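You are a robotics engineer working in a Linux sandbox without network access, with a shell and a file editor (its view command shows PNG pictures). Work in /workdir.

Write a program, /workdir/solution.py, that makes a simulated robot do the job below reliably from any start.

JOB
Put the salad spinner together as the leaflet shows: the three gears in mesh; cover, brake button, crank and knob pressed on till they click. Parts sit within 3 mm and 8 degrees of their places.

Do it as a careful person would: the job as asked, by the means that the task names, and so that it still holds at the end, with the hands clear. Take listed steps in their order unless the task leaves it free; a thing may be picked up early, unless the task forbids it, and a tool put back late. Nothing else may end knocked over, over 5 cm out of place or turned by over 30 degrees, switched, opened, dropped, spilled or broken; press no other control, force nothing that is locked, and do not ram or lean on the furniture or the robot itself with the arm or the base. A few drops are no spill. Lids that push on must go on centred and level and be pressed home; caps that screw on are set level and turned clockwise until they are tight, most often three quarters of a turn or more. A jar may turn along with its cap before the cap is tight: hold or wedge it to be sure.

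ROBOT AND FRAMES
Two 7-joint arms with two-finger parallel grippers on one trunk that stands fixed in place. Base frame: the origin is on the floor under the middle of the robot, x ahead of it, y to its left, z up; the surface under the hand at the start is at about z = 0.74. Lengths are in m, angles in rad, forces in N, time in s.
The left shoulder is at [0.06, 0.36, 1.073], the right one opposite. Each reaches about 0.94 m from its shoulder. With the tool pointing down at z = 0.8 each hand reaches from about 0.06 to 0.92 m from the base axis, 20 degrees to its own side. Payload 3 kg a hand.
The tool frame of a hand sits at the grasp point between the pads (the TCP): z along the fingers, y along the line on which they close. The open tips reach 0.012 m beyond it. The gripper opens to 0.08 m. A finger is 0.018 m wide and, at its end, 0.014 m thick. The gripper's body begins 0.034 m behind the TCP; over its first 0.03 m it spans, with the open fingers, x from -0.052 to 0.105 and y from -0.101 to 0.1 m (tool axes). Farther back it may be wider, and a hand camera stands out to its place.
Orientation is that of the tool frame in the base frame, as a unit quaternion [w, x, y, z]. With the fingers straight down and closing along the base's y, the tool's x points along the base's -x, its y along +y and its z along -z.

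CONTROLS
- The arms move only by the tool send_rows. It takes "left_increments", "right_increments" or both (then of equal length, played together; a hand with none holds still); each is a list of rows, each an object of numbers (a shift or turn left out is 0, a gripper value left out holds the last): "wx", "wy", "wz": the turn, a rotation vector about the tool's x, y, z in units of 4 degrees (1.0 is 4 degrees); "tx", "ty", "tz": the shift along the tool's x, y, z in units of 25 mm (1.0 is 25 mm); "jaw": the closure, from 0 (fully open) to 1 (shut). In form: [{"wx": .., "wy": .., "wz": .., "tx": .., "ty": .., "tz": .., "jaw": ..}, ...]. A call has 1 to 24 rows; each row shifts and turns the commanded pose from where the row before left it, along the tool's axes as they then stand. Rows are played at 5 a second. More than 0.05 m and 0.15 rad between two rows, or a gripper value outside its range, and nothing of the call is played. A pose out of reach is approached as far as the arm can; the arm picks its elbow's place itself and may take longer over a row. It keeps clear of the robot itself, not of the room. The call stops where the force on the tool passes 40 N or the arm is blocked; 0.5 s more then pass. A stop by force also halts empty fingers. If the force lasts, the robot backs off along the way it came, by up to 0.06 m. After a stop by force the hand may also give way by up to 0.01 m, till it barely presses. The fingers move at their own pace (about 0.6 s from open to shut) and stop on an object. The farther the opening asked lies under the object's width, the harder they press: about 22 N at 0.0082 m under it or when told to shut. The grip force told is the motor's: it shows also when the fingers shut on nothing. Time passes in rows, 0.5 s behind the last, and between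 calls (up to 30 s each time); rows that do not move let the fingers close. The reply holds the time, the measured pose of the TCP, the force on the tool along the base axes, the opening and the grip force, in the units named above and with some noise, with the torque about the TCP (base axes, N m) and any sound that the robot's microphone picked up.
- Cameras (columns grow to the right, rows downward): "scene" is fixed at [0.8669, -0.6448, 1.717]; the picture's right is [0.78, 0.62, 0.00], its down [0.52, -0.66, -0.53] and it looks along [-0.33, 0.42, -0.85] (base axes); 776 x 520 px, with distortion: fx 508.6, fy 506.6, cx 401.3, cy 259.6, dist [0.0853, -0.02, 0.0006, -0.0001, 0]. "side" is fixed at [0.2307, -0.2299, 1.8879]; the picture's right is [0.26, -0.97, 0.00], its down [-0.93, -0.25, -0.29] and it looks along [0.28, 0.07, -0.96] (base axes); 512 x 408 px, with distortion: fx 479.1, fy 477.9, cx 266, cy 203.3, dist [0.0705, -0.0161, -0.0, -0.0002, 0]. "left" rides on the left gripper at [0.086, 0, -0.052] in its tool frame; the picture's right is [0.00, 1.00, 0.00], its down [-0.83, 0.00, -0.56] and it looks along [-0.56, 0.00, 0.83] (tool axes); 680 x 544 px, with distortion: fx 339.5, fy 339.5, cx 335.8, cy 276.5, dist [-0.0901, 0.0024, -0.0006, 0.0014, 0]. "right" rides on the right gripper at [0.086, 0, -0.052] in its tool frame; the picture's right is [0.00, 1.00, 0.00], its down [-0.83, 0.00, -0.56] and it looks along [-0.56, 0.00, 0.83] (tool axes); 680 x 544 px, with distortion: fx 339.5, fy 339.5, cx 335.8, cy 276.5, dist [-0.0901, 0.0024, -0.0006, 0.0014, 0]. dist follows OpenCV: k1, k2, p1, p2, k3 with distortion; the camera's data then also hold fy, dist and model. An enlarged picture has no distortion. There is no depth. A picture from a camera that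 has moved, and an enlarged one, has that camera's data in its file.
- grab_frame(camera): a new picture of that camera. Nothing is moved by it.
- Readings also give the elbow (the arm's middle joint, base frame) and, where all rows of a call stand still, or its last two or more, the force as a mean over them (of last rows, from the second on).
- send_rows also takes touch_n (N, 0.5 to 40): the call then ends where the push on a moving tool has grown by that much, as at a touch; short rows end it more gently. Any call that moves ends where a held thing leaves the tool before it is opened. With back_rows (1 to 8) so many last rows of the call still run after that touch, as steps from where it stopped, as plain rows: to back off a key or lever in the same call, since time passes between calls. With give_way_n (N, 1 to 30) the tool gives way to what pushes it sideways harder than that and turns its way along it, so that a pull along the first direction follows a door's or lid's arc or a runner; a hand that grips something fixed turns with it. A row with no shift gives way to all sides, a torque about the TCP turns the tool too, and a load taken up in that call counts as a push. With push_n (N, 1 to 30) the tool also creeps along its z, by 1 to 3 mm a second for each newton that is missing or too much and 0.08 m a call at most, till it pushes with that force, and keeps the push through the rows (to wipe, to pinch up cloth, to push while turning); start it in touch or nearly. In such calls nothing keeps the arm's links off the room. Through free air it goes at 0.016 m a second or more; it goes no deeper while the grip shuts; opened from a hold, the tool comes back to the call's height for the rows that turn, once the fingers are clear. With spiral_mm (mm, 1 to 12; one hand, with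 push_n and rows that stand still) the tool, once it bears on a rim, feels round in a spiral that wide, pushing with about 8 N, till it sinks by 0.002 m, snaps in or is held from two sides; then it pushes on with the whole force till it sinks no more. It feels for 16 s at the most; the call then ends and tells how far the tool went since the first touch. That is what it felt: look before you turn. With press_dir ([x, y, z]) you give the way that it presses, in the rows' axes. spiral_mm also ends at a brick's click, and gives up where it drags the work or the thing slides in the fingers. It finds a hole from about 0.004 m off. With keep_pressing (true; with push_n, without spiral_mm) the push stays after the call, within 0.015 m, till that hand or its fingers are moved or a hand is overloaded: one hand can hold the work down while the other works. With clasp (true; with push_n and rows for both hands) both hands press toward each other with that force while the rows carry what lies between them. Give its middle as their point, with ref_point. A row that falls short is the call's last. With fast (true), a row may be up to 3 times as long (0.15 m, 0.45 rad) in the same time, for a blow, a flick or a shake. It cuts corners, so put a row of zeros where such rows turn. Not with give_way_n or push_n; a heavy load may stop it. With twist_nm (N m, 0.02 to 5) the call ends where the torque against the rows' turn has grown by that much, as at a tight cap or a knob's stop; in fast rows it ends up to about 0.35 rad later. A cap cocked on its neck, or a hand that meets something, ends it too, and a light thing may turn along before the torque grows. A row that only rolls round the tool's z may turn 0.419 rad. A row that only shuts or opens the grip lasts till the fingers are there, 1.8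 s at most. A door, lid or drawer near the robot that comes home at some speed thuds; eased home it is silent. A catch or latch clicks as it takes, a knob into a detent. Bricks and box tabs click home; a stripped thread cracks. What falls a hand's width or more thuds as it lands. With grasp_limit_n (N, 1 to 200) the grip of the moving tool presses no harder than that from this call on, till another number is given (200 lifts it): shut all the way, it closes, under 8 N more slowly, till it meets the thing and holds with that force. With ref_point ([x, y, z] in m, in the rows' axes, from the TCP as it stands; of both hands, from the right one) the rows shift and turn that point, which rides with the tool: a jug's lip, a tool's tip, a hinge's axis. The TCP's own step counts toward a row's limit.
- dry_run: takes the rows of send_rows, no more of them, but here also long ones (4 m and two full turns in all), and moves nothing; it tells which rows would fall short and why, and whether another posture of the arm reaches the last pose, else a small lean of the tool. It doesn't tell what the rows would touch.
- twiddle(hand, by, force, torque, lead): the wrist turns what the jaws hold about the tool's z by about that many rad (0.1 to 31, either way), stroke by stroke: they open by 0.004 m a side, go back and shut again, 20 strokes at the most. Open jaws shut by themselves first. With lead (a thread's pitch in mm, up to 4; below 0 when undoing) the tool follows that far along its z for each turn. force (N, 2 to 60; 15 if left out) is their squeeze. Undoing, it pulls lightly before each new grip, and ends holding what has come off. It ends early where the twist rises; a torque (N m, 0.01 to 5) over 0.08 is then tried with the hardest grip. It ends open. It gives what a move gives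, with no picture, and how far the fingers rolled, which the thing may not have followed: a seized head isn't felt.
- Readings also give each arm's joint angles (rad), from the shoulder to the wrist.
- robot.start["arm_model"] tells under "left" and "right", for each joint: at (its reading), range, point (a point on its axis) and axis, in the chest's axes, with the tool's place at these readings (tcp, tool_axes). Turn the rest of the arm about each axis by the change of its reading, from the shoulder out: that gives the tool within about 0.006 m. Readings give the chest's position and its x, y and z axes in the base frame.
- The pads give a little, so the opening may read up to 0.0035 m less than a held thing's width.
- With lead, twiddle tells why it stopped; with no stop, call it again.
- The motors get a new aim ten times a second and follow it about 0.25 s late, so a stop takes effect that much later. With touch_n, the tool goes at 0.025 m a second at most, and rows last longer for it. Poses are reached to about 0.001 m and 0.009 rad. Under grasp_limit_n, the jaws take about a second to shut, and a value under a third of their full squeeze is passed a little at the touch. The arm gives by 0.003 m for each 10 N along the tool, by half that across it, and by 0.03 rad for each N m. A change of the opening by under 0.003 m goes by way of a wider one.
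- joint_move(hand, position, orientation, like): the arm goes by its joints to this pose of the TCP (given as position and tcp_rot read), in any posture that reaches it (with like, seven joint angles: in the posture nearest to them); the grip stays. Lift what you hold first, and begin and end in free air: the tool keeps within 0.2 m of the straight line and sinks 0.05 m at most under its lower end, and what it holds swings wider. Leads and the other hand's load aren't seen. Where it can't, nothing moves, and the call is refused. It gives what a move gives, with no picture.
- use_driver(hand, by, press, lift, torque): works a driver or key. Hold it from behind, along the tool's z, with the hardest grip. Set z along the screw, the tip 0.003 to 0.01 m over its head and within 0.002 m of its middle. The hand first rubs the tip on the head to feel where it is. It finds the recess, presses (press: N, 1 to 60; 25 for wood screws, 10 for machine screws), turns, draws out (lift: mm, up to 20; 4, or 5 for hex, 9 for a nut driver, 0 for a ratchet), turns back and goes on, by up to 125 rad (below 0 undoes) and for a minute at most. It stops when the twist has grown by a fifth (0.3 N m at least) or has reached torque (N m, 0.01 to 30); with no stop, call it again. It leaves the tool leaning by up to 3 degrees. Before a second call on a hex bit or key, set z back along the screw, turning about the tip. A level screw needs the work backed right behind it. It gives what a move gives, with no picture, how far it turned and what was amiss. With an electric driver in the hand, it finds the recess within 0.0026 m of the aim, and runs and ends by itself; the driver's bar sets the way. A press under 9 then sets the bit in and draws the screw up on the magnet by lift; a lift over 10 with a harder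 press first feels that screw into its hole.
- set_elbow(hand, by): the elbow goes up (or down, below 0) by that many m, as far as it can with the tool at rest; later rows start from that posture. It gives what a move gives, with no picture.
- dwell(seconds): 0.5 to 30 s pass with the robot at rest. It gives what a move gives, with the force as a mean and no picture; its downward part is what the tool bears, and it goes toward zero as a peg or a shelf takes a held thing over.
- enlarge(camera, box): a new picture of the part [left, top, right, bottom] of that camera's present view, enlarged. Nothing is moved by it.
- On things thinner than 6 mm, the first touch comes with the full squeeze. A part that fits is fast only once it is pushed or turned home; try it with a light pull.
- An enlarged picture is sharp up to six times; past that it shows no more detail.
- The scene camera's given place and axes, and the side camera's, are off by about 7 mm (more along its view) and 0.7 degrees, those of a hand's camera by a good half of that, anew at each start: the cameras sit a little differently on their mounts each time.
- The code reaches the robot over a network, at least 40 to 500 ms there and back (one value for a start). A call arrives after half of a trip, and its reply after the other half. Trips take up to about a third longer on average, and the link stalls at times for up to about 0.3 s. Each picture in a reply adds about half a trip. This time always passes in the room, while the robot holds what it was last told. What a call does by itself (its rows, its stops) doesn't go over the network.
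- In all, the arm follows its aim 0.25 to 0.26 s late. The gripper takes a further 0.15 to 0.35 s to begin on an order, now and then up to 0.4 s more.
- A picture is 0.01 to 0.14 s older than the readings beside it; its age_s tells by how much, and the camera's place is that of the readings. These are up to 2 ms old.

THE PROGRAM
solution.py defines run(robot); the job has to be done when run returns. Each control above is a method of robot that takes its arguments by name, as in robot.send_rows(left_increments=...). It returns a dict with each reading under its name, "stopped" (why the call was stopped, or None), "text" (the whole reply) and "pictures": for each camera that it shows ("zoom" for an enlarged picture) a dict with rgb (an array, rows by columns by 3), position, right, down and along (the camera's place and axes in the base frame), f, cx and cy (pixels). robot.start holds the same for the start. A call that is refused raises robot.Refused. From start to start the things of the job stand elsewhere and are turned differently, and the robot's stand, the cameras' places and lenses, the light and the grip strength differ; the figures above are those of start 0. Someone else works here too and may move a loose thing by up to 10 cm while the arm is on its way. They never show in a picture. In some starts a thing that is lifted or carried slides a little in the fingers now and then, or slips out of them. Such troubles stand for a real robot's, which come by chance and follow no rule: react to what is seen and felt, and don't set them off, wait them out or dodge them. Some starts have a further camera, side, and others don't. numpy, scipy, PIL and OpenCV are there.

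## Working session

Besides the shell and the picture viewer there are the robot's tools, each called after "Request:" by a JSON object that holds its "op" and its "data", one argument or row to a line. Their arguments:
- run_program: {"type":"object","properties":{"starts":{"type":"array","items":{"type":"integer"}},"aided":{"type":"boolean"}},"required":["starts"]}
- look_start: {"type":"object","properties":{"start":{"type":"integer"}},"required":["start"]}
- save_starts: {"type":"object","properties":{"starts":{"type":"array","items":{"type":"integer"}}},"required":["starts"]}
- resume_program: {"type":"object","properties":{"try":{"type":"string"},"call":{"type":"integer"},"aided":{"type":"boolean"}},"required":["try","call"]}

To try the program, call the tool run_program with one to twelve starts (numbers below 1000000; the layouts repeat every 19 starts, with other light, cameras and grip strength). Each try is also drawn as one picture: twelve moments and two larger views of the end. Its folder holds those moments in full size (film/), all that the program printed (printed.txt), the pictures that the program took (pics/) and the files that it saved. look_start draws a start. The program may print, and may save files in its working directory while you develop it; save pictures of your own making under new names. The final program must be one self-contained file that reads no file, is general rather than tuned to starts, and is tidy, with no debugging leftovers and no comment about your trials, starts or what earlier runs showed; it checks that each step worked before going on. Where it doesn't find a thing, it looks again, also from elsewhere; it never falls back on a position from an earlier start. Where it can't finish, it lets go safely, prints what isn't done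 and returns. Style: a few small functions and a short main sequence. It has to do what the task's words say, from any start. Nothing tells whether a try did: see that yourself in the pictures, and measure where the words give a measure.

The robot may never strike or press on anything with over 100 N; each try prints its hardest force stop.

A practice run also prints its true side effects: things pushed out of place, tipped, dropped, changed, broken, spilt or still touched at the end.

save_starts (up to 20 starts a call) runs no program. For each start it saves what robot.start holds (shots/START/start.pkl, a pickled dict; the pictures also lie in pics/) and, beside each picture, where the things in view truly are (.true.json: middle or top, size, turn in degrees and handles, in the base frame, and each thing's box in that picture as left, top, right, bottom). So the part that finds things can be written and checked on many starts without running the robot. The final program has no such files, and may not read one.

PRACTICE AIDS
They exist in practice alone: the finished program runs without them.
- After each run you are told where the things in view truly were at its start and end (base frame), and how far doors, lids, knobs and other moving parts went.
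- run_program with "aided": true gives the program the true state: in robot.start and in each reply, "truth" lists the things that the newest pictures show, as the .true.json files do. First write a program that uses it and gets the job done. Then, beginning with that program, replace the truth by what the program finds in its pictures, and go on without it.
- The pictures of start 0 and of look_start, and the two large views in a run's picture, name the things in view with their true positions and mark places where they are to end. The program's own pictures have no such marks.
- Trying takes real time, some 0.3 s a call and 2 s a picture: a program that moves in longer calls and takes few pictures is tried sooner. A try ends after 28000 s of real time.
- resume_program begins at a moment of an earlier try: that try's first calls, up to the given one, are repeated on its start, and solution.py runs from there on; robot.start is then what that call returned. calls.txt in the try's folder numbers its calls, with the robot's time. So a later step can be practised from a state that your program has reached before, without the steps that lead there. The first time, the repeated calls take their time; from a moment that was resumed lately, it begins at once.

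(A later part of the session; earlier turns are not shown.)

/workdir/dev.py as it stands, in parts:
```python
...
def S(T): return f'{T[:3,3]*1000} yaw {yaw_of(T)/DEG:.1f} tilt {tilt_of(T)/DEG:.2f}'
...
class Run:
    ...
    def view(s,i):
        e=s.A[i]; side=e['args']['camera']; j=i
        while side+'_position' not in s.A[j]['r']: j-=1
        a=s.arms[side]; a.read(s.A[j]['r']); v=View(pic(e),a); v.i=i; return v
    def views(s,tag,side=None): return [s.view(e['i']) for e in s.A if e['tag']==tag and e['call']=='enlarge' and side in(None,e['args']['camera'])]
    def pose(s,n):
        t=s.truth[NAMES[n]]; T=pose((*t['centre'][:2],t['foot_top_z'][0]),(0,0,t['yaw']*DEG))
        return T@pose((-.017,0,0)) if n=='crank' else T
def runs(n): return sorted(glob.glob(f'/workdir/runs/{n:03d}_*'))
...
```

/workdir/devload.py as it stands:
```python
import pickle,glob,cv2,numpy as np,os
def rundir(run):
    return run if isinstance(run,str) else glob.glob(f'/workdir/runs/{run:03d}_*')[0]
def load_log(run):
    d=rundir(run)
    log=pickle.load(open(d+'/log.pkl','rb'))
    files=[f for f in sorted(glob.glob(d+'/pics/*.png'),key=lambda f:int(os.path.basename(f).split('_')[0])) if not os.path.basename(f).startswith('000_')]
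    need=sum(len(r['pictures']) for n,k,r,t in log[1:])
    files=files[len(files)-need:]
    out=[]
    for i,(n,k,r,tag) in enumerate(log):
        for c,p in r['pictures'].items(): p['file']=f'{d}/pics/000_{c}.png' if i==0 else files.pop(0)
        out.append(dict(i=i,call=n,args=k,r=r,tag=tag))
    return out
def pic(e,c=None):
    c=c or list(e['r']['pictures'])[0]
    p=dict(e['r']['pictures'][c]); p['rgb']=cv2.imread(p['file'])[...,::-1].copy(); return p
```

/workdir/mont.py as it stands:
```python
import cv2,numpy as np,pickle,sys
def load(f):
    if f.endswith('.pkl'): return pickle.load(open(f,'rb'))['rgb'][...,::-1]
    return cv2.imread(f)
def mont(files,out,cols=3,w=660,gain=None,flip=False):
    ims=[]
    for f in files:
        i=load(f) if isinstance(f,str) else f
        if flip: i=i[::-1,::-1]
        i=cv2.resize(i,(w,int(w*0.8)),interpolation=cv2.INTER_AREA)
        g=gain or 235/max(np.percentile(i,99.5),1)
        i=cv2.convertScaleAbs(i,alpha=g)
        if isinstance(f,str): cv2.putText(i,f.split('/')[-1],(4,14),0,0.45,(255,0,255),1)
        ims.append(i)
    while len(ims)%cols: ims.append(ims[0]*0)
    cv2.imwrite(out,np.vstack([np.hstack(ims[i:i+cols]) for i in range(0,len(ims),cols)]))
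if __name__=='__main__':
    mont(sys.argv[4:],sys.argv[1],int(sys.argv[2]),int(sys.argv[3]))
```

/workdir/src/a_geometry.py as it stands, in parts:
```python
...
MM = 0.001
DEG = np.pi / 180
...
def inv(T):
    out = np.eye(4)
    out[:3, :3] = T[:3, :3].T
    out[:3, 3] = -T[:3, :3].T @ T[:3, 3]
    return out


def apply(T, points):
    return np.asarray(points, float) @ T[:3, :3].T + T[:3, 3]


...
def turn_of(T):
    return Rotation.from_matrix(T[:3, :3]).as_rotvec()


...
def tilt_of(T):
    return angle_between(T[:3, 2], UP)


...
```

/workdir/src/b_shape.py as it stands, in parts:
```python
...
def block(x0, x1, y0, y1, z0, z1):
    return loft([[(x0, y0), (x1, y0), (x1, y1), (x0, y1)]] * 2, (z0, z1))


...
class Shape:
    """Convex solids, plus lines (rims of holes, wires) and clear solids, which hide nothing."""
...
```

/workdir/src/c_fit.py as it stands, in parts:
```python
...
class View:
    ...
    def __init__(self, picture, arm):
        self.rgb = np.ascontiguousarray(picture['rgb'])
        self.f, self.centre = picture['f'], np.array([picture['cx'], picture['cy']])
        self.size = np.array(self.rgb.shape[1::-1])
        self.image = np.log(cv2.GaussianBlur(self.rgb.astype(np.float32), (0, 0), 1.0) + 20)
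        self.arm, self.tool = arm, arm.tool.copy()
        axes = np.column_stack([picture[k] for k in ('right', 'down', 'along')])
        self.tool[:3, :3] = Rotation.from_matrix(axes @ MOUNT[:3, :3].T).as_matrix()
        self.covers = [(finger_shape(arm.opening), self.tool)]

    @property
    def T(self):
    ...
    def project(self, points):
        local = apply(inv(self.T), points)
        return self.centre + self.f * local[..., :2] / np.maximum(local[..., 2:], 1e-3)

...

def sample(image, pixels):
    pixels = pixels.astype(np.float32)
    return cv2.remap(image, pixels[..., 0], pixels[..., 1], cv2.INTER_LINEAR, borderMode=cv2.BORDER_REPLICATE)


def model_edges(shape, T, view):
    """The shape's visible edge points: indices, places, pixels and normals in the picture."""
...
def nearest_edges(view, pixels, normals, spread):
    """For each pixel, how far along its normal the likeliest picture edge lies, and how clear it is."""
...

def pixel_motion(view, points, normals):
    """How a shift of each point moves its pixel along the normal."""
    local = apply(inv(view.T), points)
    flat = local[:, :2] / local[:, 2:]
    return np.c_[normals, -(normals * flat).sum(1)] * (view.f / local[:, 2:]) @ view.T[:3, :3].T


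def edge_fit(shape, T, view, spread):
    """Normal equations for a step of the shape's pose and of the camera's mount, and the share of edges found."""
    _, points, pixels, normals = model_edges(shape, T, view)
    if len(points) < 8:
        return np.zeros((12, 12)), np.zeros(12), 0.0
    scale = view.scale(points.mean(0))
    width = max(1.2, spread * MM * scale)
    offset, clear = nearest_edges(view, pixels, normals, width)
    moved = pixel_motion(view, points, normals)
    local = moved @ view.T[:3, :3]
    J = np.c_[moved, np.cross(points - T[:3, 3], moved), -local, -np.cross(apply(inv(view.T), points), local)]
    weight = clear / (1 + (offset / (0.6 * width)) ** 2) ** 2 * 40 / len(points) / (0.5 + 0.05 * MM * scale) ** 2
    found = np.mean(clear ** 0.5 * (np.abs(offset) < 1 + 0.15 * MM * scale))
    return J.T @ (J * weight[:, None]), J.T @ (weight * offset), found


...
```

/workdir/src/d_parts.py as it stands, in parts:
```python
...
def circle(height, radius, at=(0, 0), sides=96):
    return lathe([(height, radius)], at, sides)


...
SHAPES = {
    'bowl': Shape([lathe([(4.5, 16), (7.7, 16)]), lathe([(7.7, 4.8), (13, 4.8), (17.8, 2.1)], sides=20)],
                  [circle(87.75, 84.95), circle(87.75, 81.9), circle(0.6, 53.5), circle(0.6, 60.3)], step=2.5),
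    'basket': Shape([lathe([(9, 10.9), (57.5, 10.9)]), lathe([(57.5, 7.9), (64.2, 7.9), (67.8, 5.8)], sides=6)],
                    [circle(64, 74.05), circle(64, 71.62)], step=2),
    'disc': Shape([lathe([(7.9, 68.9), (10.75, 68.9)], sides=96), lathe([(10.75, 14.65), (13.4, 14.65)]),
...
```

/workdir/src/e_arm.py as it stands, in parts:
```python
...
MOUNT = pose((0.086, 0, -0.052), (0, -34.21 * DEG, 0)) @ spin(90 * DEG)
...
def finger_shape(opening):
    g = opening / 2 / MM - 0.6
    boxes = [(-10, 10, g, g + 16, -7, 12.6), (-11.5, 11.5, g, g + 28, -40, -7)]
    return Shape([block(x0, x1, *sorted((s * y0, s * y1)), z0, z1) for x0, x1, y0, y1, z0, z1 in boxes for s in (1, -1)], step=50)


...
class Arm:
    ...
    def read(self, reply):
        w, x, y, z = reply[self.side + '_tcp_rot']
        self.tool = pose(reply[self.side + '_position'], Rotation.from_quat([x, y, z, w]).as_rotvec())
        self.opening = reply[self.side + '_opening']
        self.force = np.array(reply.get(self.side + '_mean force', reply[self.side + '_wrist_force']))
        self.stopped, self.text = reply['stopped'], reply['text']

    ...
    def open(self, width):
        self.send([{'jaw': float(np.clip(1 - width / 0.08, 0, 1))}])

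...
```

View /workdir/v/a.png

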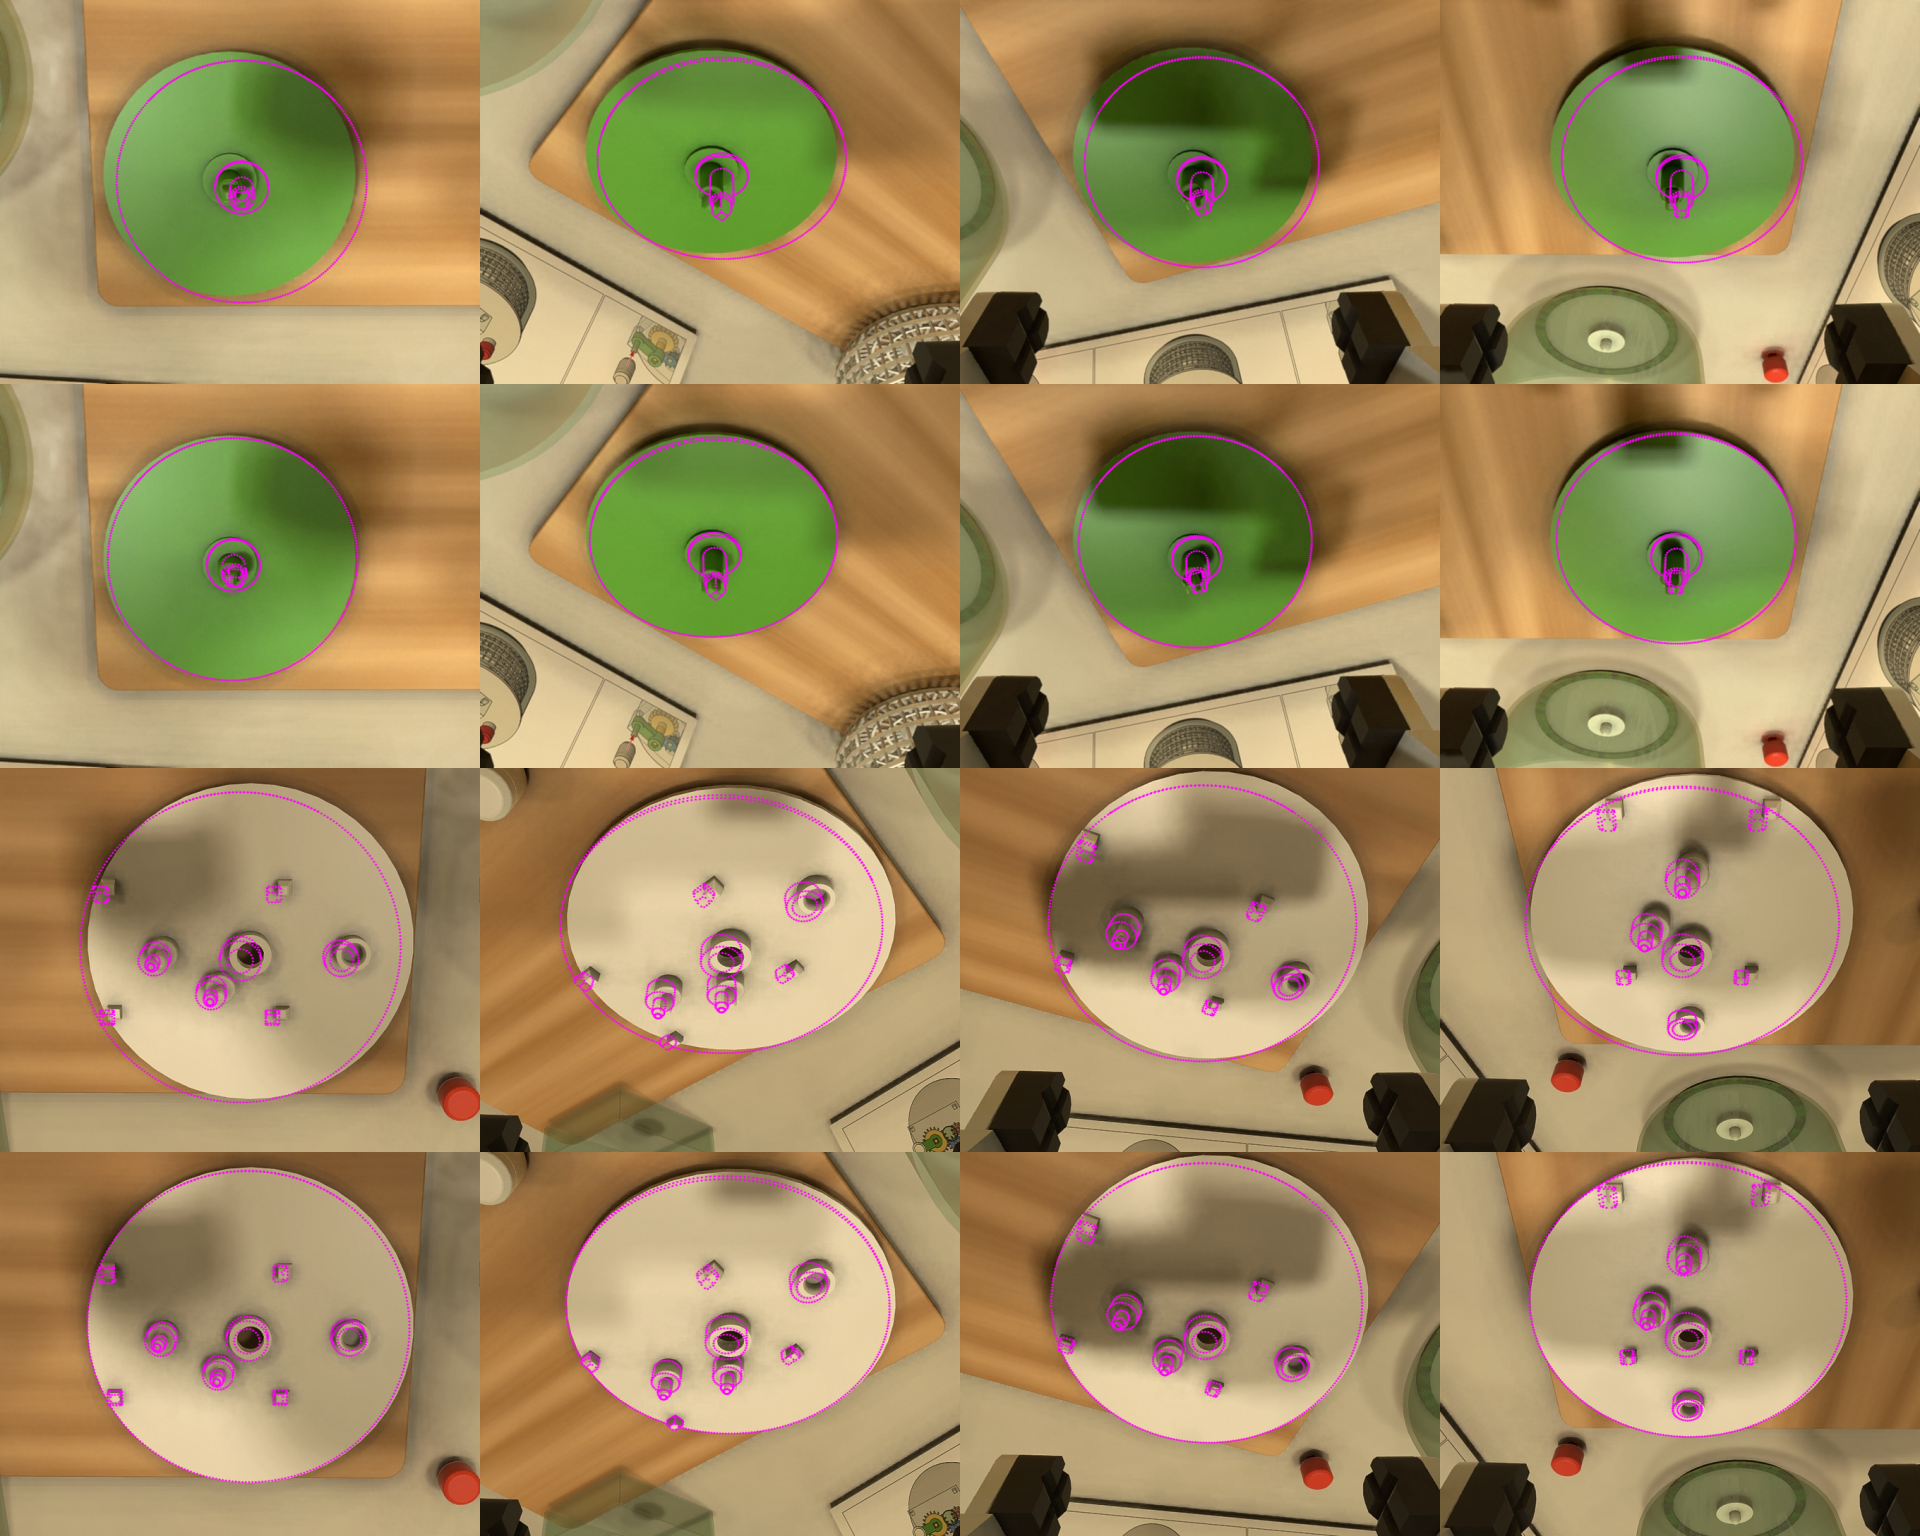

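```bash
cd /workdir; python3 - <<'E'
s=open('/workdir/src/c_fit.py').read()
s=s.replace("""        self.covers = [(finger_shape(arm.opening), self.tool)]
""","""        self.covers = [(finger_shape(arm.opening), self.tool)]
        self.fields = {}
""")
s=s.replace("""def sample(image, pixels):""","""def edge_field(image, faint=0.02):
    \"\"\"For each pixel, the direction across its edge as a vector of twice the angle, 1 long if the edge is clear.\"\"\"
    image = cv2.GaussianBlur(image, (0, 0), 0.8)
    gx, gy = (cv2.Sobel(image, cv2.CV_32F, *d, scale=1 / 8) for d in ((1, 0), (0, 1)))
    field = np.stack([(gx * gx - gy * gy).sum(2), 2 * (gx * gy).sum(2)], -1)
    strength = np.linalg.norm(field, axis=2, keepdims=True) ** 0.5
    return field / (strength * (strength + faint) + 1e-9)


def sample(image, pixels):""")
s=s.replace("""def pixel_motion(""","""def best_shift(view, pixels, normals, reach, cell):
    \"\"\"The shift (up to reach, in steps of cell pixels) that lays the edge points best on the picture, and its score.\"\"\"
    if cell not in view.fields:
        view.fields[cell] = edge_field(cv2.resize(view.image, None, fx=1 / cell, fy=1 / cell, interpolation=cv2.INTER_AREA))
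    cells = ((pixels + 0.5) // cell).astype(int)
    low, size, steps = cells.min(0), np.ptp(cells, axis=0) + 1, int(reach / cell) + 1
    template = np.zeros((size[1], size[0], 2), np.float32)
    x, y = normals.T
    np.add.at(template, tuple((cells - low).T[::-1]), np.c_[x * x - y * y, 2 * x * y] / len(cells))
    window = cv2.warpAffine(view.fields[cell], np.c_[np.eye(2), steps - low], tuple(int(n) for n in size + 2 * steps))
    _, score, _, at = cv2.minMaxLoc(cv2.matchTemplate(window, template, cv2.TM_CCORR))
    return (np.array(at) - steps) * cell, score


def pixel_motion(""")
s=s[:s.index('def edge_fit')]+'''def edge_fit(shape, T, view, reach, spread):
    """Normal equations for a step of the shape's pose and of the camera's mount, and the share of edges found."""
    _, points, pixels, normals = model_edges(shape, T, view)
    if len(points) < 8:
        return np.zeros((12, 12)), np.zeros(12), 0.0
    scale = view.scale(points.mean(0))
    width = max(1.2, spread * scale)
    shift = best_shift(view, pixels, normals, reach * scale, max(2, int(width / 1.5)))[0] if reach else np.zeros(2)
    offset, clear = nearest_edges(view, pixels + shift, normals, width)
    moved = pixel_motion(view, points, normals)
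    local = moved @ view.T[:3, :3]
    J = np.c_[moved, np.cross(points - T[:3, 3], moved), -local, -np.cross(apply(inv(view.T), points), local)]
    weight = clear / (1 + (offset / (0.6 * width)) ** 2) ** 2 * 40 / len(points) / (0.5 + 0.05 * MM * scale) ** 2
    found = np.mean(clear ** 0.5 * (np.abs(offset) < 1 + 0.15 * MM * scale))
    return J.T @ (J * weight[:, None]), J.T @ (weight * (offset + normals @ shift)), found


def refine(shape, T, views, reach=0.0, doubt=(30, 30, 30, 20, 20, 20), calibrate=False):
    """Fits the pose T to the pictures' edges; returns it with the share of the edges found.

    reach: how far to look for the shape as a whole. doubt: how far T may be off, in mm and degrees.
    """
    start, arm = T, views[0].arm
    stiff = 1 / (np.array([*doubt, 3, 3, 6, 0.5, 0.5, 0.5]) * np.tile(np.repeat([MM, DEG], 3), 2)) ** 2
    free = slice(12 if calibrate else 6)
    wide = 0.8 * MM + shape.radius / 35
    rounds = [(reach, wide), (reach / 2, wide), *((0, s) for s in np.geomspace(wide, 0.3 * MM, 6)), (0, 0.3 * MM)]
    for far, spread in rounds:
        H, b, found = (sum(x) for x in zip(*(edge_fit(shape, T, view, far, spread) for view in views)))
        mount = inv(MOUNT) @ arm.mount
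        off = np.r_[T[:3, 3] - start[:3, 3], turn_of(T @ inv(start)), mount[:3, 3], turn_of(mount)]
        step = np.linalg.solve((H + np.diag(stiff))[free, free], (b - stiff * off)[free])
        T = pose(T[:3, 3] + step[:3], step[3:6]) @ pose(turn=turn_of(T))
        if calibrate:
            arm.mount = arm.mount @ pose(step[6:9], step[9:])
    return T, found / len(views)


'''
open('/workdir/src/c_fit.py','w').write(s)
E
cat > t5.py <<'E'
exec(open('dev.py').read())
MT={}
for d in runs(7):
    R=Run(d)
    for n in ('disc','lid'):
        vs=R.views('calib '+n); T0=T=R.pose(n); t=time.time(); a=vs[0].arm
        T,q0=refine(SHAPES[n],T,vs,.015,calibrate=True)
        for k in range(2): T,q=refine(SHAPES[n],T,vs,calibrate=True)
        m=inv(MOUNT)@a.mount; MT[d,a.side]=a.mount
        print(d[-3:],n,m[:3,3]*1000,turn_of(m)/DEG,S(inv(T0)@T),'%.2f %.2f %.1fs'%(q0,q,time.time()-t),np.array([edge_fit(SHAPES[n],T,v,0,.0003)[2] for v in vs]))
pickle.dump(MT,open('MT7.pkl','wb'))
E
python3 t5.py
```

```text
190 disc [-1.78 -1.62 -2.04] [ 0.21 -0.41  0.1 ] [-0.44 -0.4   1.45] yaw -0.9 tilt 0.12 0.87 0.91 0.5s [0.95 0.9  0.92 0.88]
190 lid [-0.55 -2.77 -4.23] [ 0.2  -0.15  0.34] [ 0.05 -0.74 -1.12] yaw -0.1 tilt 0.15 0.88 0.88 0.7s [0.9  0.91 0.87 0.84]
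191 disc [ 2.41  4.01 -6.94] [ 0.38 -0.05  0.29] [0.27 0.11 2.58] yaw -0.1 tilt 0.34 0.65 0.89 0.5s [0.94 0.85 0.92 0.85]
191 lid [ 3.46 -2.42  5.3 ] [0.32 0.09 0.13] [-0.2  -0.16 -0.31] yaw -0.3 tilt 0.15 0.89 0.89 0.7s [0.89 0.92 0.88 0.87]
192 disc [-1.63  2.19 -7.9 ] [ 0.46 -0.32 -0.15] [ 0.29 -0.49  1.01] yaw 1.6 tilt 0.14 0.51 0.90 0.4s [0.94 0.88 0.91 0.88]
192 lid [-3.1   3.    5.76] [-0.  -0.4  0.1] [ 0.34 -0.12  0.13] yaw -0.4 tilt 0.18 0.84 0.84 0.7s [0.9  0.9  0.68 0.84]
194 disc [-0.54  1.97 -2.63] [-0.04 -0.16  0.03] [0.2  0.34 0.14] yaw -1.2 tilt 0.02 0.79 0.91 0.4s [0.95 0.88 0.92 0.89]
194 lid [ 0.68  0.28 -1.64] [-0.13  0.24  0.09] [ 0.19  0.11 -0.23] yaw -0.2 tilt 0.04 0.88 0.88 0.6s [0.89 0.91 0.88 0.86]
198 disc [-4.27 -1.64  6.78] [-0.21  0.6  -0.54] [-0.28  0.1  -0.82] yaw -1.3 tilt 0.05 0.90 0.90 0.4s [0.93 0.87 0.9  0.91]
198 lid [-0.59 -1.05 -2.59] [-0.06  0.05  0.41] [ 0.34 -0.27  0.83] yaw -0.4 tilt 0.10 0.82 0.82 0.6s [0.83 0.87 0.82 0.74]
199 disc [-2.55 -0.09  5.18] [ 0.11  0.3  -0.13] [-0.32 -0.25 -1.27] yaw -1.2 tilt 0.17 0.92 0.92 0.4s [0.94 0.89 0.92 0.91]
199 lid [1.94 1.7  1.63] [-0.18  0.41 -0.29] [0.53 0.1  0.23] yaw 0.2 tilt 0.18 0.87 0.87 0.6s [0.87 0.91 0.86 0.85]
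200 disc [ 1.68 -3.45 -1.85] [-0.26 -0.07 -0.16] [-0.36  0.04 -1.27] yaw 0.1 tilt 0.11 0.64 0.88 0.4s [0.93 0.82 0.89 0.85]
200 lid [0.72 1.58 0.06] [ 0.41 -0.06  0.28] [ 0.39 -0.22  0.89] yaw -0.8 tilt 0.22 0.87 0.87 0.6s [0.89 0.9  0.86 0.84]
201 disc [ 2.24 -5.38 -3.3 ] [0.07 0.19 0.15] [ 0.07  0.4  -0.26] yaw -1.4 tilt 0.10 0.63 0.89 0.4s [0.93 0.88 0.9  0.85]
201 lid [-0.34 -1.4  -1.5 ] [-0.13  0.02  0.28] [ 0.4  -0.29 -0.38] yaw -0.1 tilt 0.09 0.77 0.89 0.6s [0.89 0.91 0.88 0.86]
202 disc [-2.04 -4.84  0.44] [ 0.05 -0.11  0.1 ] [ 0.17 -0.02 -0.07] yaw 0.7 tilt 0.11 0.79 0.89 0.4s [0.94 0.87 0.88 0.87]
202 lid [-6.25 -0.34 -5.2 ] [-0.37  0.39 -0.25] [-0.08  0.78  3.43] yaw -0.1 tilt 0.35 0.83 0.83 0.6s [0.86 0.86 0.83 0.75]
204 disc [3.56 3.5  2.7 ] [-0.12  0.44  0.04] [ 0.01 -0.    0.12] yaw -1.9 tilt 0.07 0.89 0.88 0.4s [0.93 0.82 0.91 0.88]
204 lid [-1.39  3.97  9.25] [0.17 0.05 0.3 ] [ 0.26 -0.3  -1.41] yaw -0.6 tilt 0.13 0.87 0.87 0.6s [0.88 0.89 0.85 0.87]
205 disc [  0.77   0.54 -10.07] [0.26 0.01 0.47] [-0.18 -0.03  0.34] yaw 1.3 tilt 0.07 0.49 0.91 0.4s [0.95 0.89 0.92 0.88]
205 lid [0.74 3.12 2.3 ] [ 0.17 -0.16 -0.02] [-0.3  -0.1   1.02] yaw -0.1 tilt 0.12 0.90 0.90 0.6s [0.9  0.92 0.89 0.87]
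207 disc [-1.54 -0.35  5.31] [0.24 0.32 0.08] [-0.13 -0.06  0.65] yaw -0.9 tilt 0.08 0.87 0.87 0.4s [0.94 0.82 0.88 0.84]
207 lid [ 3.44 -2.97 -4.3 ] [-0.33 -0.23  0.17] [ 0.07 -0.01 -0.36] yaw -0.0 tilt 0.07 0.61 0.87 0.6s [0.88 0.9  0.87 0.83]
```

```bash
cd /workdir; cat > t6.py <<'E'
exec(open('dev.py').read())
from scipy.optimize import least_squares
MT=pickle.load(open('MT7.pkl','rb')); out={}
for d in runs(7):
    R=Run(d)
    for n in ('disc','lid'):
        vs=R.views('calib '+n); T0=R.pose(n); a=vs[0].arm; a.mount=MT[d,a.side]; sh=SHAPES[n]
        T,q=refine(sh,T0,vs,.01); T,q=refine(sh,T,vs)
        C=[]
        for v in vs:
            idx,pts,uv,nr=model_edges(sh,T,v); off,cl=nearest_edges(v,uv,nr,1.5); k=(cl>.5)&(np.abs(off)<2)
            j=v.i
            while a.side+'_position' not in R.A[j]['r']: j-=1
            a.read(R.A[j]['r'])
            C.append((v,sh.points[idx][k],(uv+off[:,None]*nr)[k],nr[k],a.tool.copy(),pic(R.A[v.i])))
        line=''
        for mode in ('','f','b','fb','q','qf','p','pf'):
            def res(x):
                X=pose(T[:3,3]+x[:3]*MM,x[3:6]*DEG)@pose(turn=turn_of(T)); M=a.mount@pose(x[6:9]*MM,x[9:12]*DEG); r=[]
                for v,P,U,N,tq,p in C:
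                    tool=(tq if 'q' in mode else v.tool).copy()
                    if 'p' in mode: tool[:3,3]=p['position']-tool[:3,:3]@MOUNT[:3,3]
                    if 'b' in mode: tool[:3,:3]=pose(turn=x[13:16]*MM)[:3,:3]@tool[:3,:3]
                    l=apply(inv(tool@M)@X,P); f=1+x[12]/100*('f' in mode)
                    # scale about the lens's principal point
                    r.append(((v.centre+v.f*f*l[:,:2]/l[:,2:]-U)*N).sum(1))
                return np.r_[np.concatenate(r),x*.02,x[13:16]*.3]
            s=least_squares(res,np.zeros(16),loss='soft_l1',f_scale=.4); x=s.x
            X=pose(T[:3,3]+x[:3]*MM,x[3:6]*DEG)@pose(turn=turn_of(T)); dz=(X[2,3]-.752)*1000
            out.setdefault(mode,[]).append((dz,tilt_of(X)/DEG,s.cost/len(s.fun),*(X[:2,3]-T0[:2,3])*1000))
            line+=f' | {mode} z{dz:5.2f} t{tilt_of(X)/DEG:.2f}'+(f' f{x[12]:5.2f}' if 'f' in mode else '')
        print(d[-3:],n[:3],line)
for m,o in out.items(): print(m,np.round(np.sqrt(np.mean(np.array(o)**2,0))*[1,1,100,1,1],3))
E
python3 t6.py
```

```text
190 dis  |  z 1.51 t0.13 | f z 1.52 t0.14 f-0.02 | b z 1.54 t0.21 | fb z 1.54 t0.21 f 0.04 | q z-0.36 t0.08 | qf z-0.42 t0.09 f 0.14 | p z-0.24 t0.22 | pf z-0.25 t0.22 f 0.04
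190 lid  |  z-1.08 t0.17 | f z-1.13 t0.16 f 0.12 | b z-0.77 t0.14 | fb z-0.74 t0.11 f 0.11 | q z-0.75 t0.12 | qf z-0.85 t0.10 f 0.21 | p z 0.16 t0.14 | pf z 0.18 t0.14 f-0.07
191 dis  |  z 2.99 t0.36 | f z 3.08 t0.34 f-0.23 | b z 3.63 t0.68 | fb z 3.61 t0.66 f-0.10 | q z 1.86 t0.41 | qf z 1.93 t0.38 f-0.20 | p z 1.71 t0.28 | pf z 1.77 t0.27 f-0.18
191 lid  |  z-0.35 t0.16 | f z-0.40 t0.17 f 0.11 | b z-0.42 t0.18 | fb z-0.41 t0.17 f 0.09 | q z 0.93 t0.04 | qf z 0.91 t0.04 f 0.03 | p z 0.61 t0.16 | pf z 0.65 t0.15 f-0.08
192 dis  |  z 1.23 t0.15 | f z 1.37 t0.13 f-0.38 | b z 1.63 t0.29 | fb z 1.57 t0.23 f-0.32 | q z 0.68 t0.23 | qf z 0.82 t0.20 f-0.37 | p z-1.65 t0.05 | pf z-1.72 t0.02 f 0.22
192 lid  |  z 0.09 t0.15 | f z-0.01 t0.17 f 0.18 | b z 1.05 t0.45 | fb z 1.12 t0.52 f 0.30 | q z-0.02 t0.23 | qf z-0.14 t0.25 f 0.22 | p z 0.13 t0.07 | pf z 0.11 t0.08 f 0.03
194 dis  |  z 0.16 t0.04 | f z 0.11 t0.03 f 0.12 | b z 0.21 t0.05 | fb z 0.23 t0.08 f 0.16 | q z 0.30 t0.07 | qf z 0.27 t0.08 f 0.08 | p z-1.28 t0.11 | pf z-1.23 t0.12 f-0.10
194 lid  |  z-0.18 t0.03 | f z-0.17 t0.03 f-0.02 | b z-0.01 t0.08 | fb z 0.00 t0.09 f 0.04 | q z 0.02 t0.04 | qf z 0.01 t0.04 f 0.03 | p z 0.93 t0.09 | pf z 0.90 t0.09 f 0.06
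198 dis  |  z-1.00 t0.04 | f z-1.07 t0.02 f 0.22 | b z-1.27 t0.08 | fb z-1.23 t0.05 f 0.20 | q z-0.78 t0.13 | qf z-0.84 t0.11 f 0.18 | p z-0.94 t0.12 | pf z-0.92 t0.12 f-0.06
198 lid  |  z 0.67 t0.11 | f z 0.58 t0.11 f 0.23 | b z 0.94 t0.21 | fb z 0.98 t0.19 f 0.19 | q z 2.62 t0.12 | qf z 2.57 t0.11 f 0.10 | p z 1.08 t0.07 | pf z 1.03 t0.06 f 0.09
199 dis  |  z-1.44 t0.16 | f z-1.45 t0.16 f 0.15 | b z-1.13 t0.21 | fb z-1.12 t0.20 f 0.06 | q z-1.23 t0.08 | qf z-1.24 t0.08 f 0.15 | p z-1.20 t0.25 | pf z-1.24 t0.26 f 0.21
199 lid  |  z 0.29 t0.20 | f z 0.27 t0.19 f 0.07 | b z-0.34 t0.21 | fb z-0.34 t0.21 f 0.00 | q z-1.89 t0.15 | qf z-1.99 t0.13 f 0.24 | p z 0.81 t0.32 | pf z 0.76 t0.31 f 0.13
200 dis  |  z-1.44 t0.10 | f z-1.51 t0.12 f 0.20 | b z-1.36 t0.04 | fb z-1.32 t0.06 f 0.19 | q z 0.13 t0.17 | qf z 0.09 t0.18 f 0.13 | p z-1.42 t0.14 | pf z-1.47 t0.16 f 0.14
200 lid  |  z 1.07 t0.22 | f z 1.25 t0.19 f-0.40 | b z 1.86 t0.51 | fb z 1.80 t0.45 f-0.23 | q z 1.91 t0.22 | qf z 2.17 t0.17 f-0.53 | p z 1.15 t0.06 | pf z 1.14 t0.06 f 0.03
201 dis  |  z-0.38 t0.08 | f z-0.46 t0.11 f 0.27 | b z-0.12 t0.10 | fb z-0.08 t0.14 f 0.29 | q z-0.25 t0.12 | qf z-0.31 t0.15 f 0.22 | p z-0.87 t0.13 | pf z-0.89 t0.14 f 0.09
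201 lid  |  z-0.35 t0.09 | f z-0.51 t0.05 f 0.35 | b z-0.64 t0.12 | fb z-0.54 t0.03 f 0.37 | q z-1.20 t0.04 | qf z-1.37 t0.03 f 0.38 | p z 1.18 t0.07 | pf z 1.16 t0.06 f 0.05
202 dis  |  z-0.16 t0.08 | f z-0.16 t0.08 f-0.01 | b z 0.02 t0.10 | fb z 0.02 t0.10 f 0.01 | q z 1.06 t0.12 | qf z 1.10 t0.11 f-0.11 | p z 0.25 t0.11 | pf z 0.17 t0.14 f 0.25
202 lid  |  z 3.53 t0.28 | f z 3.51 t0.28 f 0.02 | b z 2.07 t0.51 | fb z 2.05 t0.54 f-0.10 | q z 0.51 t0.08 | qf z 0.49 t0.08 f 0.06 | p z 3.33 t0.37 | pf z 3.39 t0.38 f-0.10
204 dis  |  z 0.22 t0.09 | f z 0.29 t0.06 f-0.21 | b z 0.39 t0.15 | fb z 0.35 t0.10 f-0.20 | q z-1.12 t0.12 | qf z-1.07 t0.11 f-0.14 | p z-0.37 t0.10 | pf z-0.35 t0.09 f-0.06
204 lid  |  z-1.28 t0.15 | f z-1.22 t0.14 f-0.13 | b z-0.63 t0.15 | fb z-0.66 t0.13 f-0.08 | q z 0.79 t0.07 | qf z 0.86 t0.08 f-0.20 | p z 0.35 t0.09 | pf z 0.25 t0.09 f 0.22
205 dis  |  z 0.56 t0.14 | f z 0.57 t0.14 f-0.01 | b z 0.59 t0.19 | fb z 0.61 t0.21 f 0.08 | q z-0.30 t0.12 | qf z-0.32 t0.12 f 0.06 | p z-0.59 t0.14 | pf z-0.57 t0.14 f-0.08
205 lid  |  z 1.14 t0.11 | f z 1.17 t0.10 f-0.05 | b z 1.53 t0.26 | fb z 1.54 t0.28 f 0.07 | q z 1.91 t0.14 | qf z 1.94 t0.13 f-0.07 | p z 0.15 t0.16 | pf z 0.14 t0.16 f 0.02
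207 dis  |  z 0.62 t0.05 | f z 0.59 t0.07 f 0.11 | b z 0.86 t0.10 | fb z 0.88 t0.11 f 0.11 | q z-0.20 t0.09 | qf z-0.26 t0.11 f 0.17 | p z-0.01 t0.10 | pf z 0.02 t0.09 f-0.07
207 lid  |  z-0.42 t0.08 | f z-0.59 t0.05 f 0.40 | b z-0.23 t0.14 | fb z-0.16 t0.20 f 0.47 | q z 0.89 t0.12 | qf z 0.78 t0.13 f 0.28 | p z 0.90 t0.12 | pf z 0.90 t0.12 f-0.00
 [1.25 0.15 9.66 0.26 0.32]
f [1.28 0.15 9.52 0.27 0.32]
b [1.26 0.27 8.54 0.66 0.5 ]
fb [1.25 0.27 8.42 0.67 0.54]
q [ 1.14  0.15 10.25  0.26  0.3 ]
qf [ 1.18  0.14 10.1   0.26  0.3 ]
p [1.13 0.17 9.22 0.76 0.81]
pf [1.15 0.17 9.18 0.77 0.81]
```

```bash
cd /workdir; cat > t7.py <<'E'
exec(open('dev.py').read())
MT=pickle.load(open('MT7.pkl','rb'))
ims=[]
def fs(op):
    g=op/2/MM
    return Shape([block(-9,9,*sorted((s*g,s*(g+14))),-6,12) for s in (1,-1)],step=.7)
for d in ('runs/007_start194','runs/007_start207'):
    R=Run(d)
    for v in (R.views('survey','left')[0],R.views('survey','right')[1],R.views('held lid')[0]):
        v.arm.mount=MT[d,v.arm.side]; v.covers=[]
        op=R.A[v.i-1]['r'][v.arm.side+'_opening']
        u=v.project(apply(v.tool,(0,op/2+.006,.002))).astype(int); h=60; z=5
        im=cv2.getRectSubPix(v.rgb[...,::-1].copy(),(h*5//2,2*h),(float(u[0]),float(u[1]))); im=cv2.convertScaleAbs(cv2.resize(im,None,fx=z,fy=z,interpolation=cv2.INTER_CUBIC),alpha=1.5)
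        for p in model_edges(fs(op),v.tool,v)[2]: cv2.circle(im,tuple(((p-u+(h*5/4,h))*z).astype(int)),1,(255,0,255),-1)
        ims.append(im)
mont(ims,'v/a.png',3,640,gain=1)
E
python3 t7.py
```

```text
Traceback (most recent call last):
  File "/workdir/t7.py", line 10, in <module>
    v.arm.mount=MT[d,v.arm.side]; v.covers=[]
                ~~^^^^^^^^^^^^^^
KeyError: ('runs/007_start194', 'left')
```

View /workdir/v/a.png

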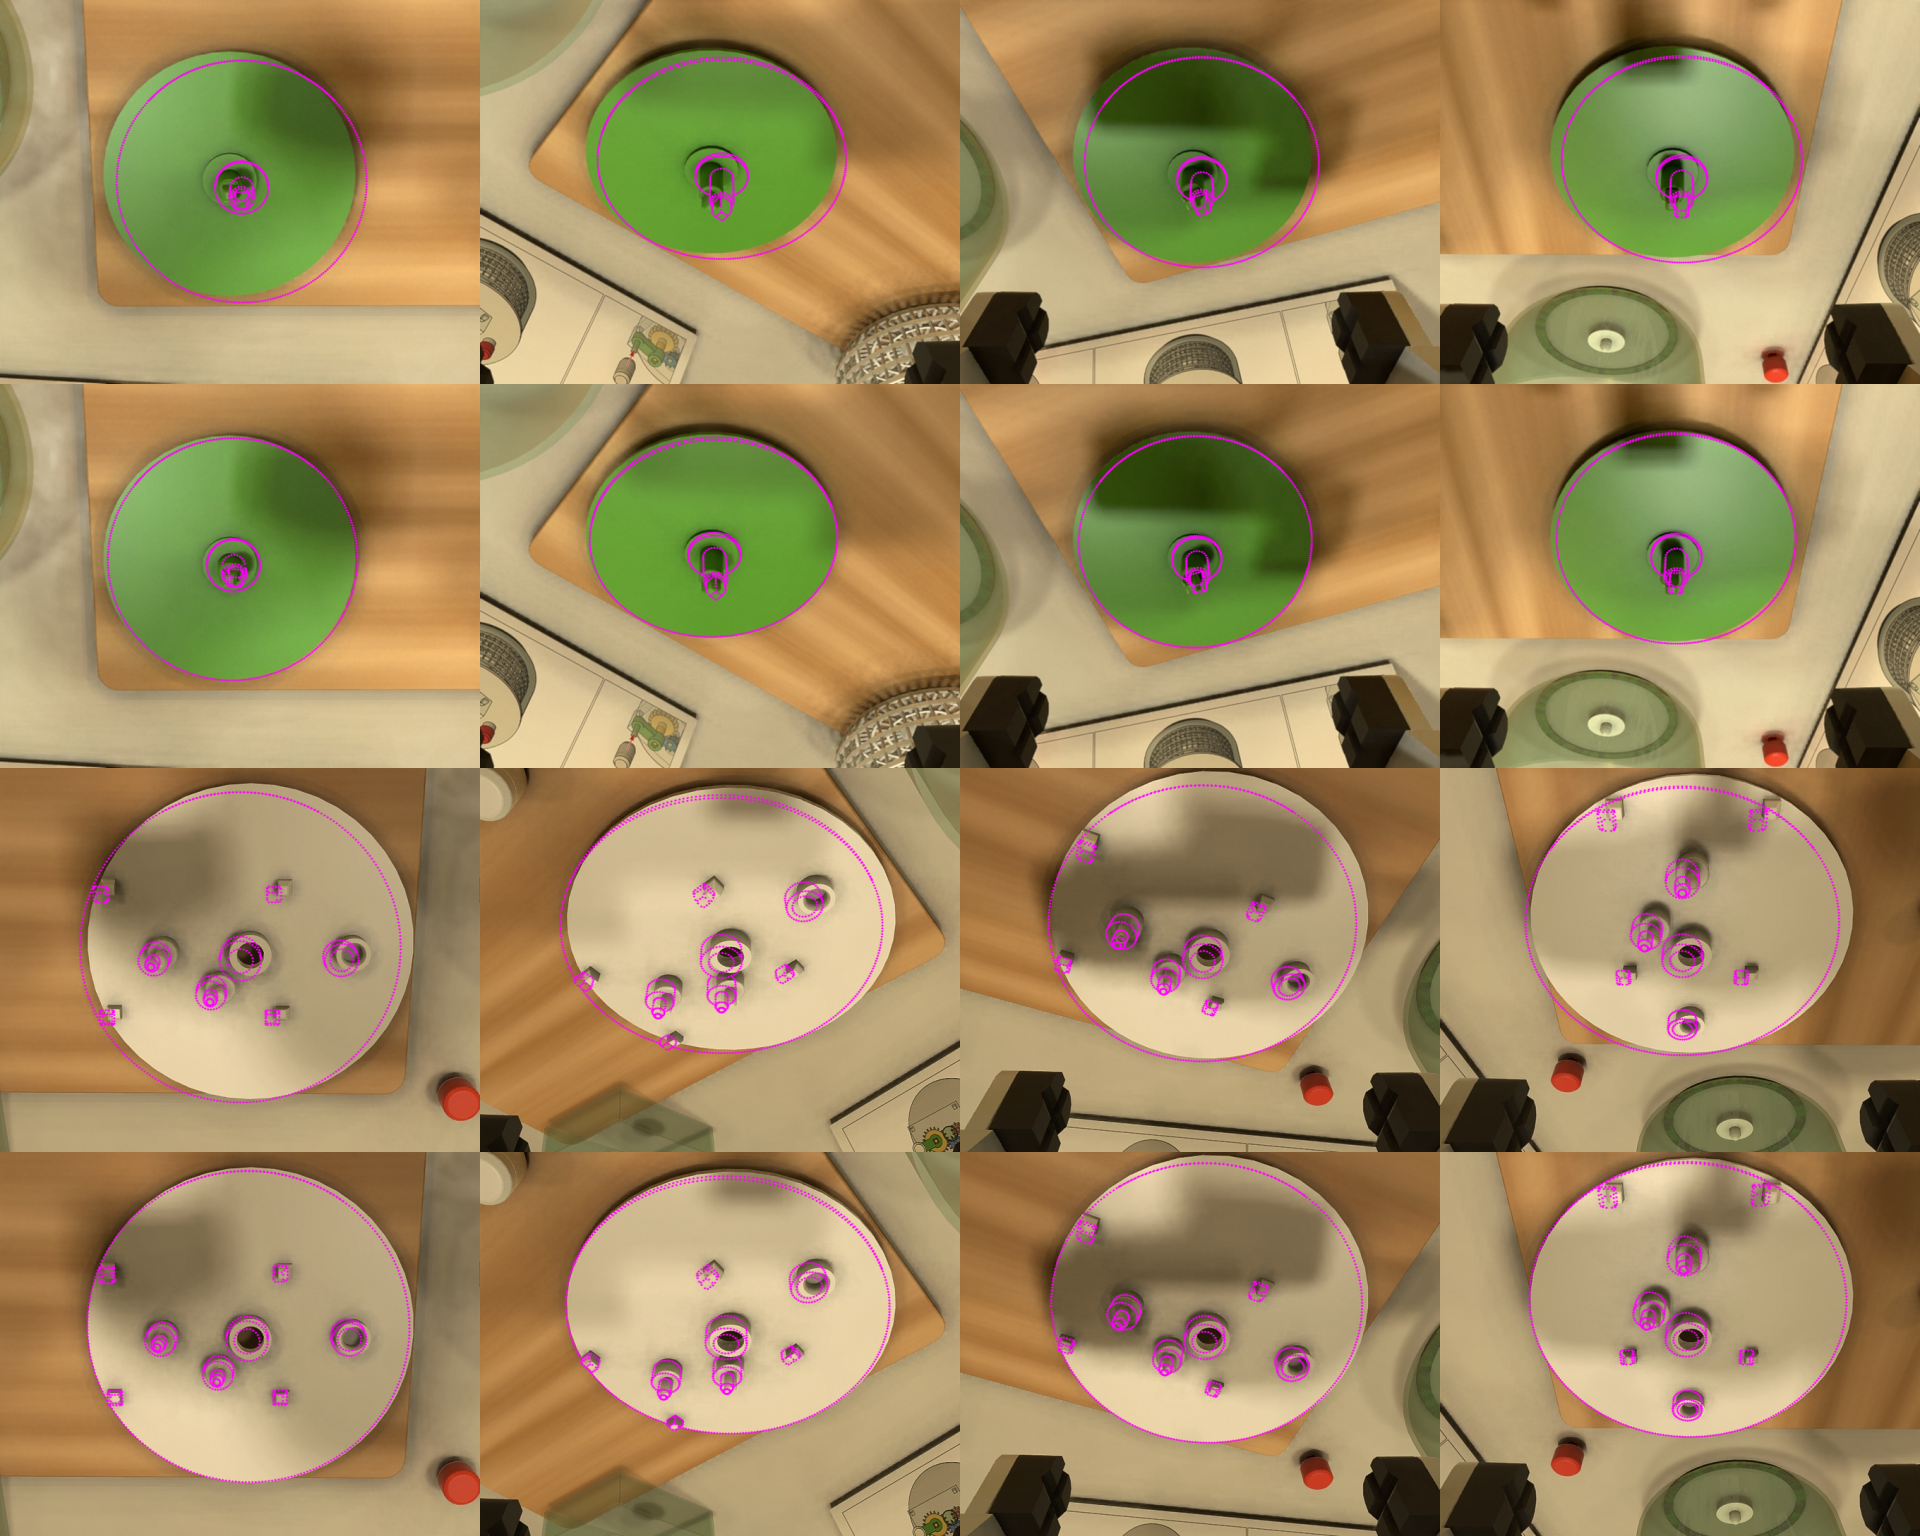

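```bash
cd /workdir; sed -i "s#'runs/007#'/workdir/runs/007#g" t7.py; rm v/a.png; python3 t7.py
```

```text
(no output)
```

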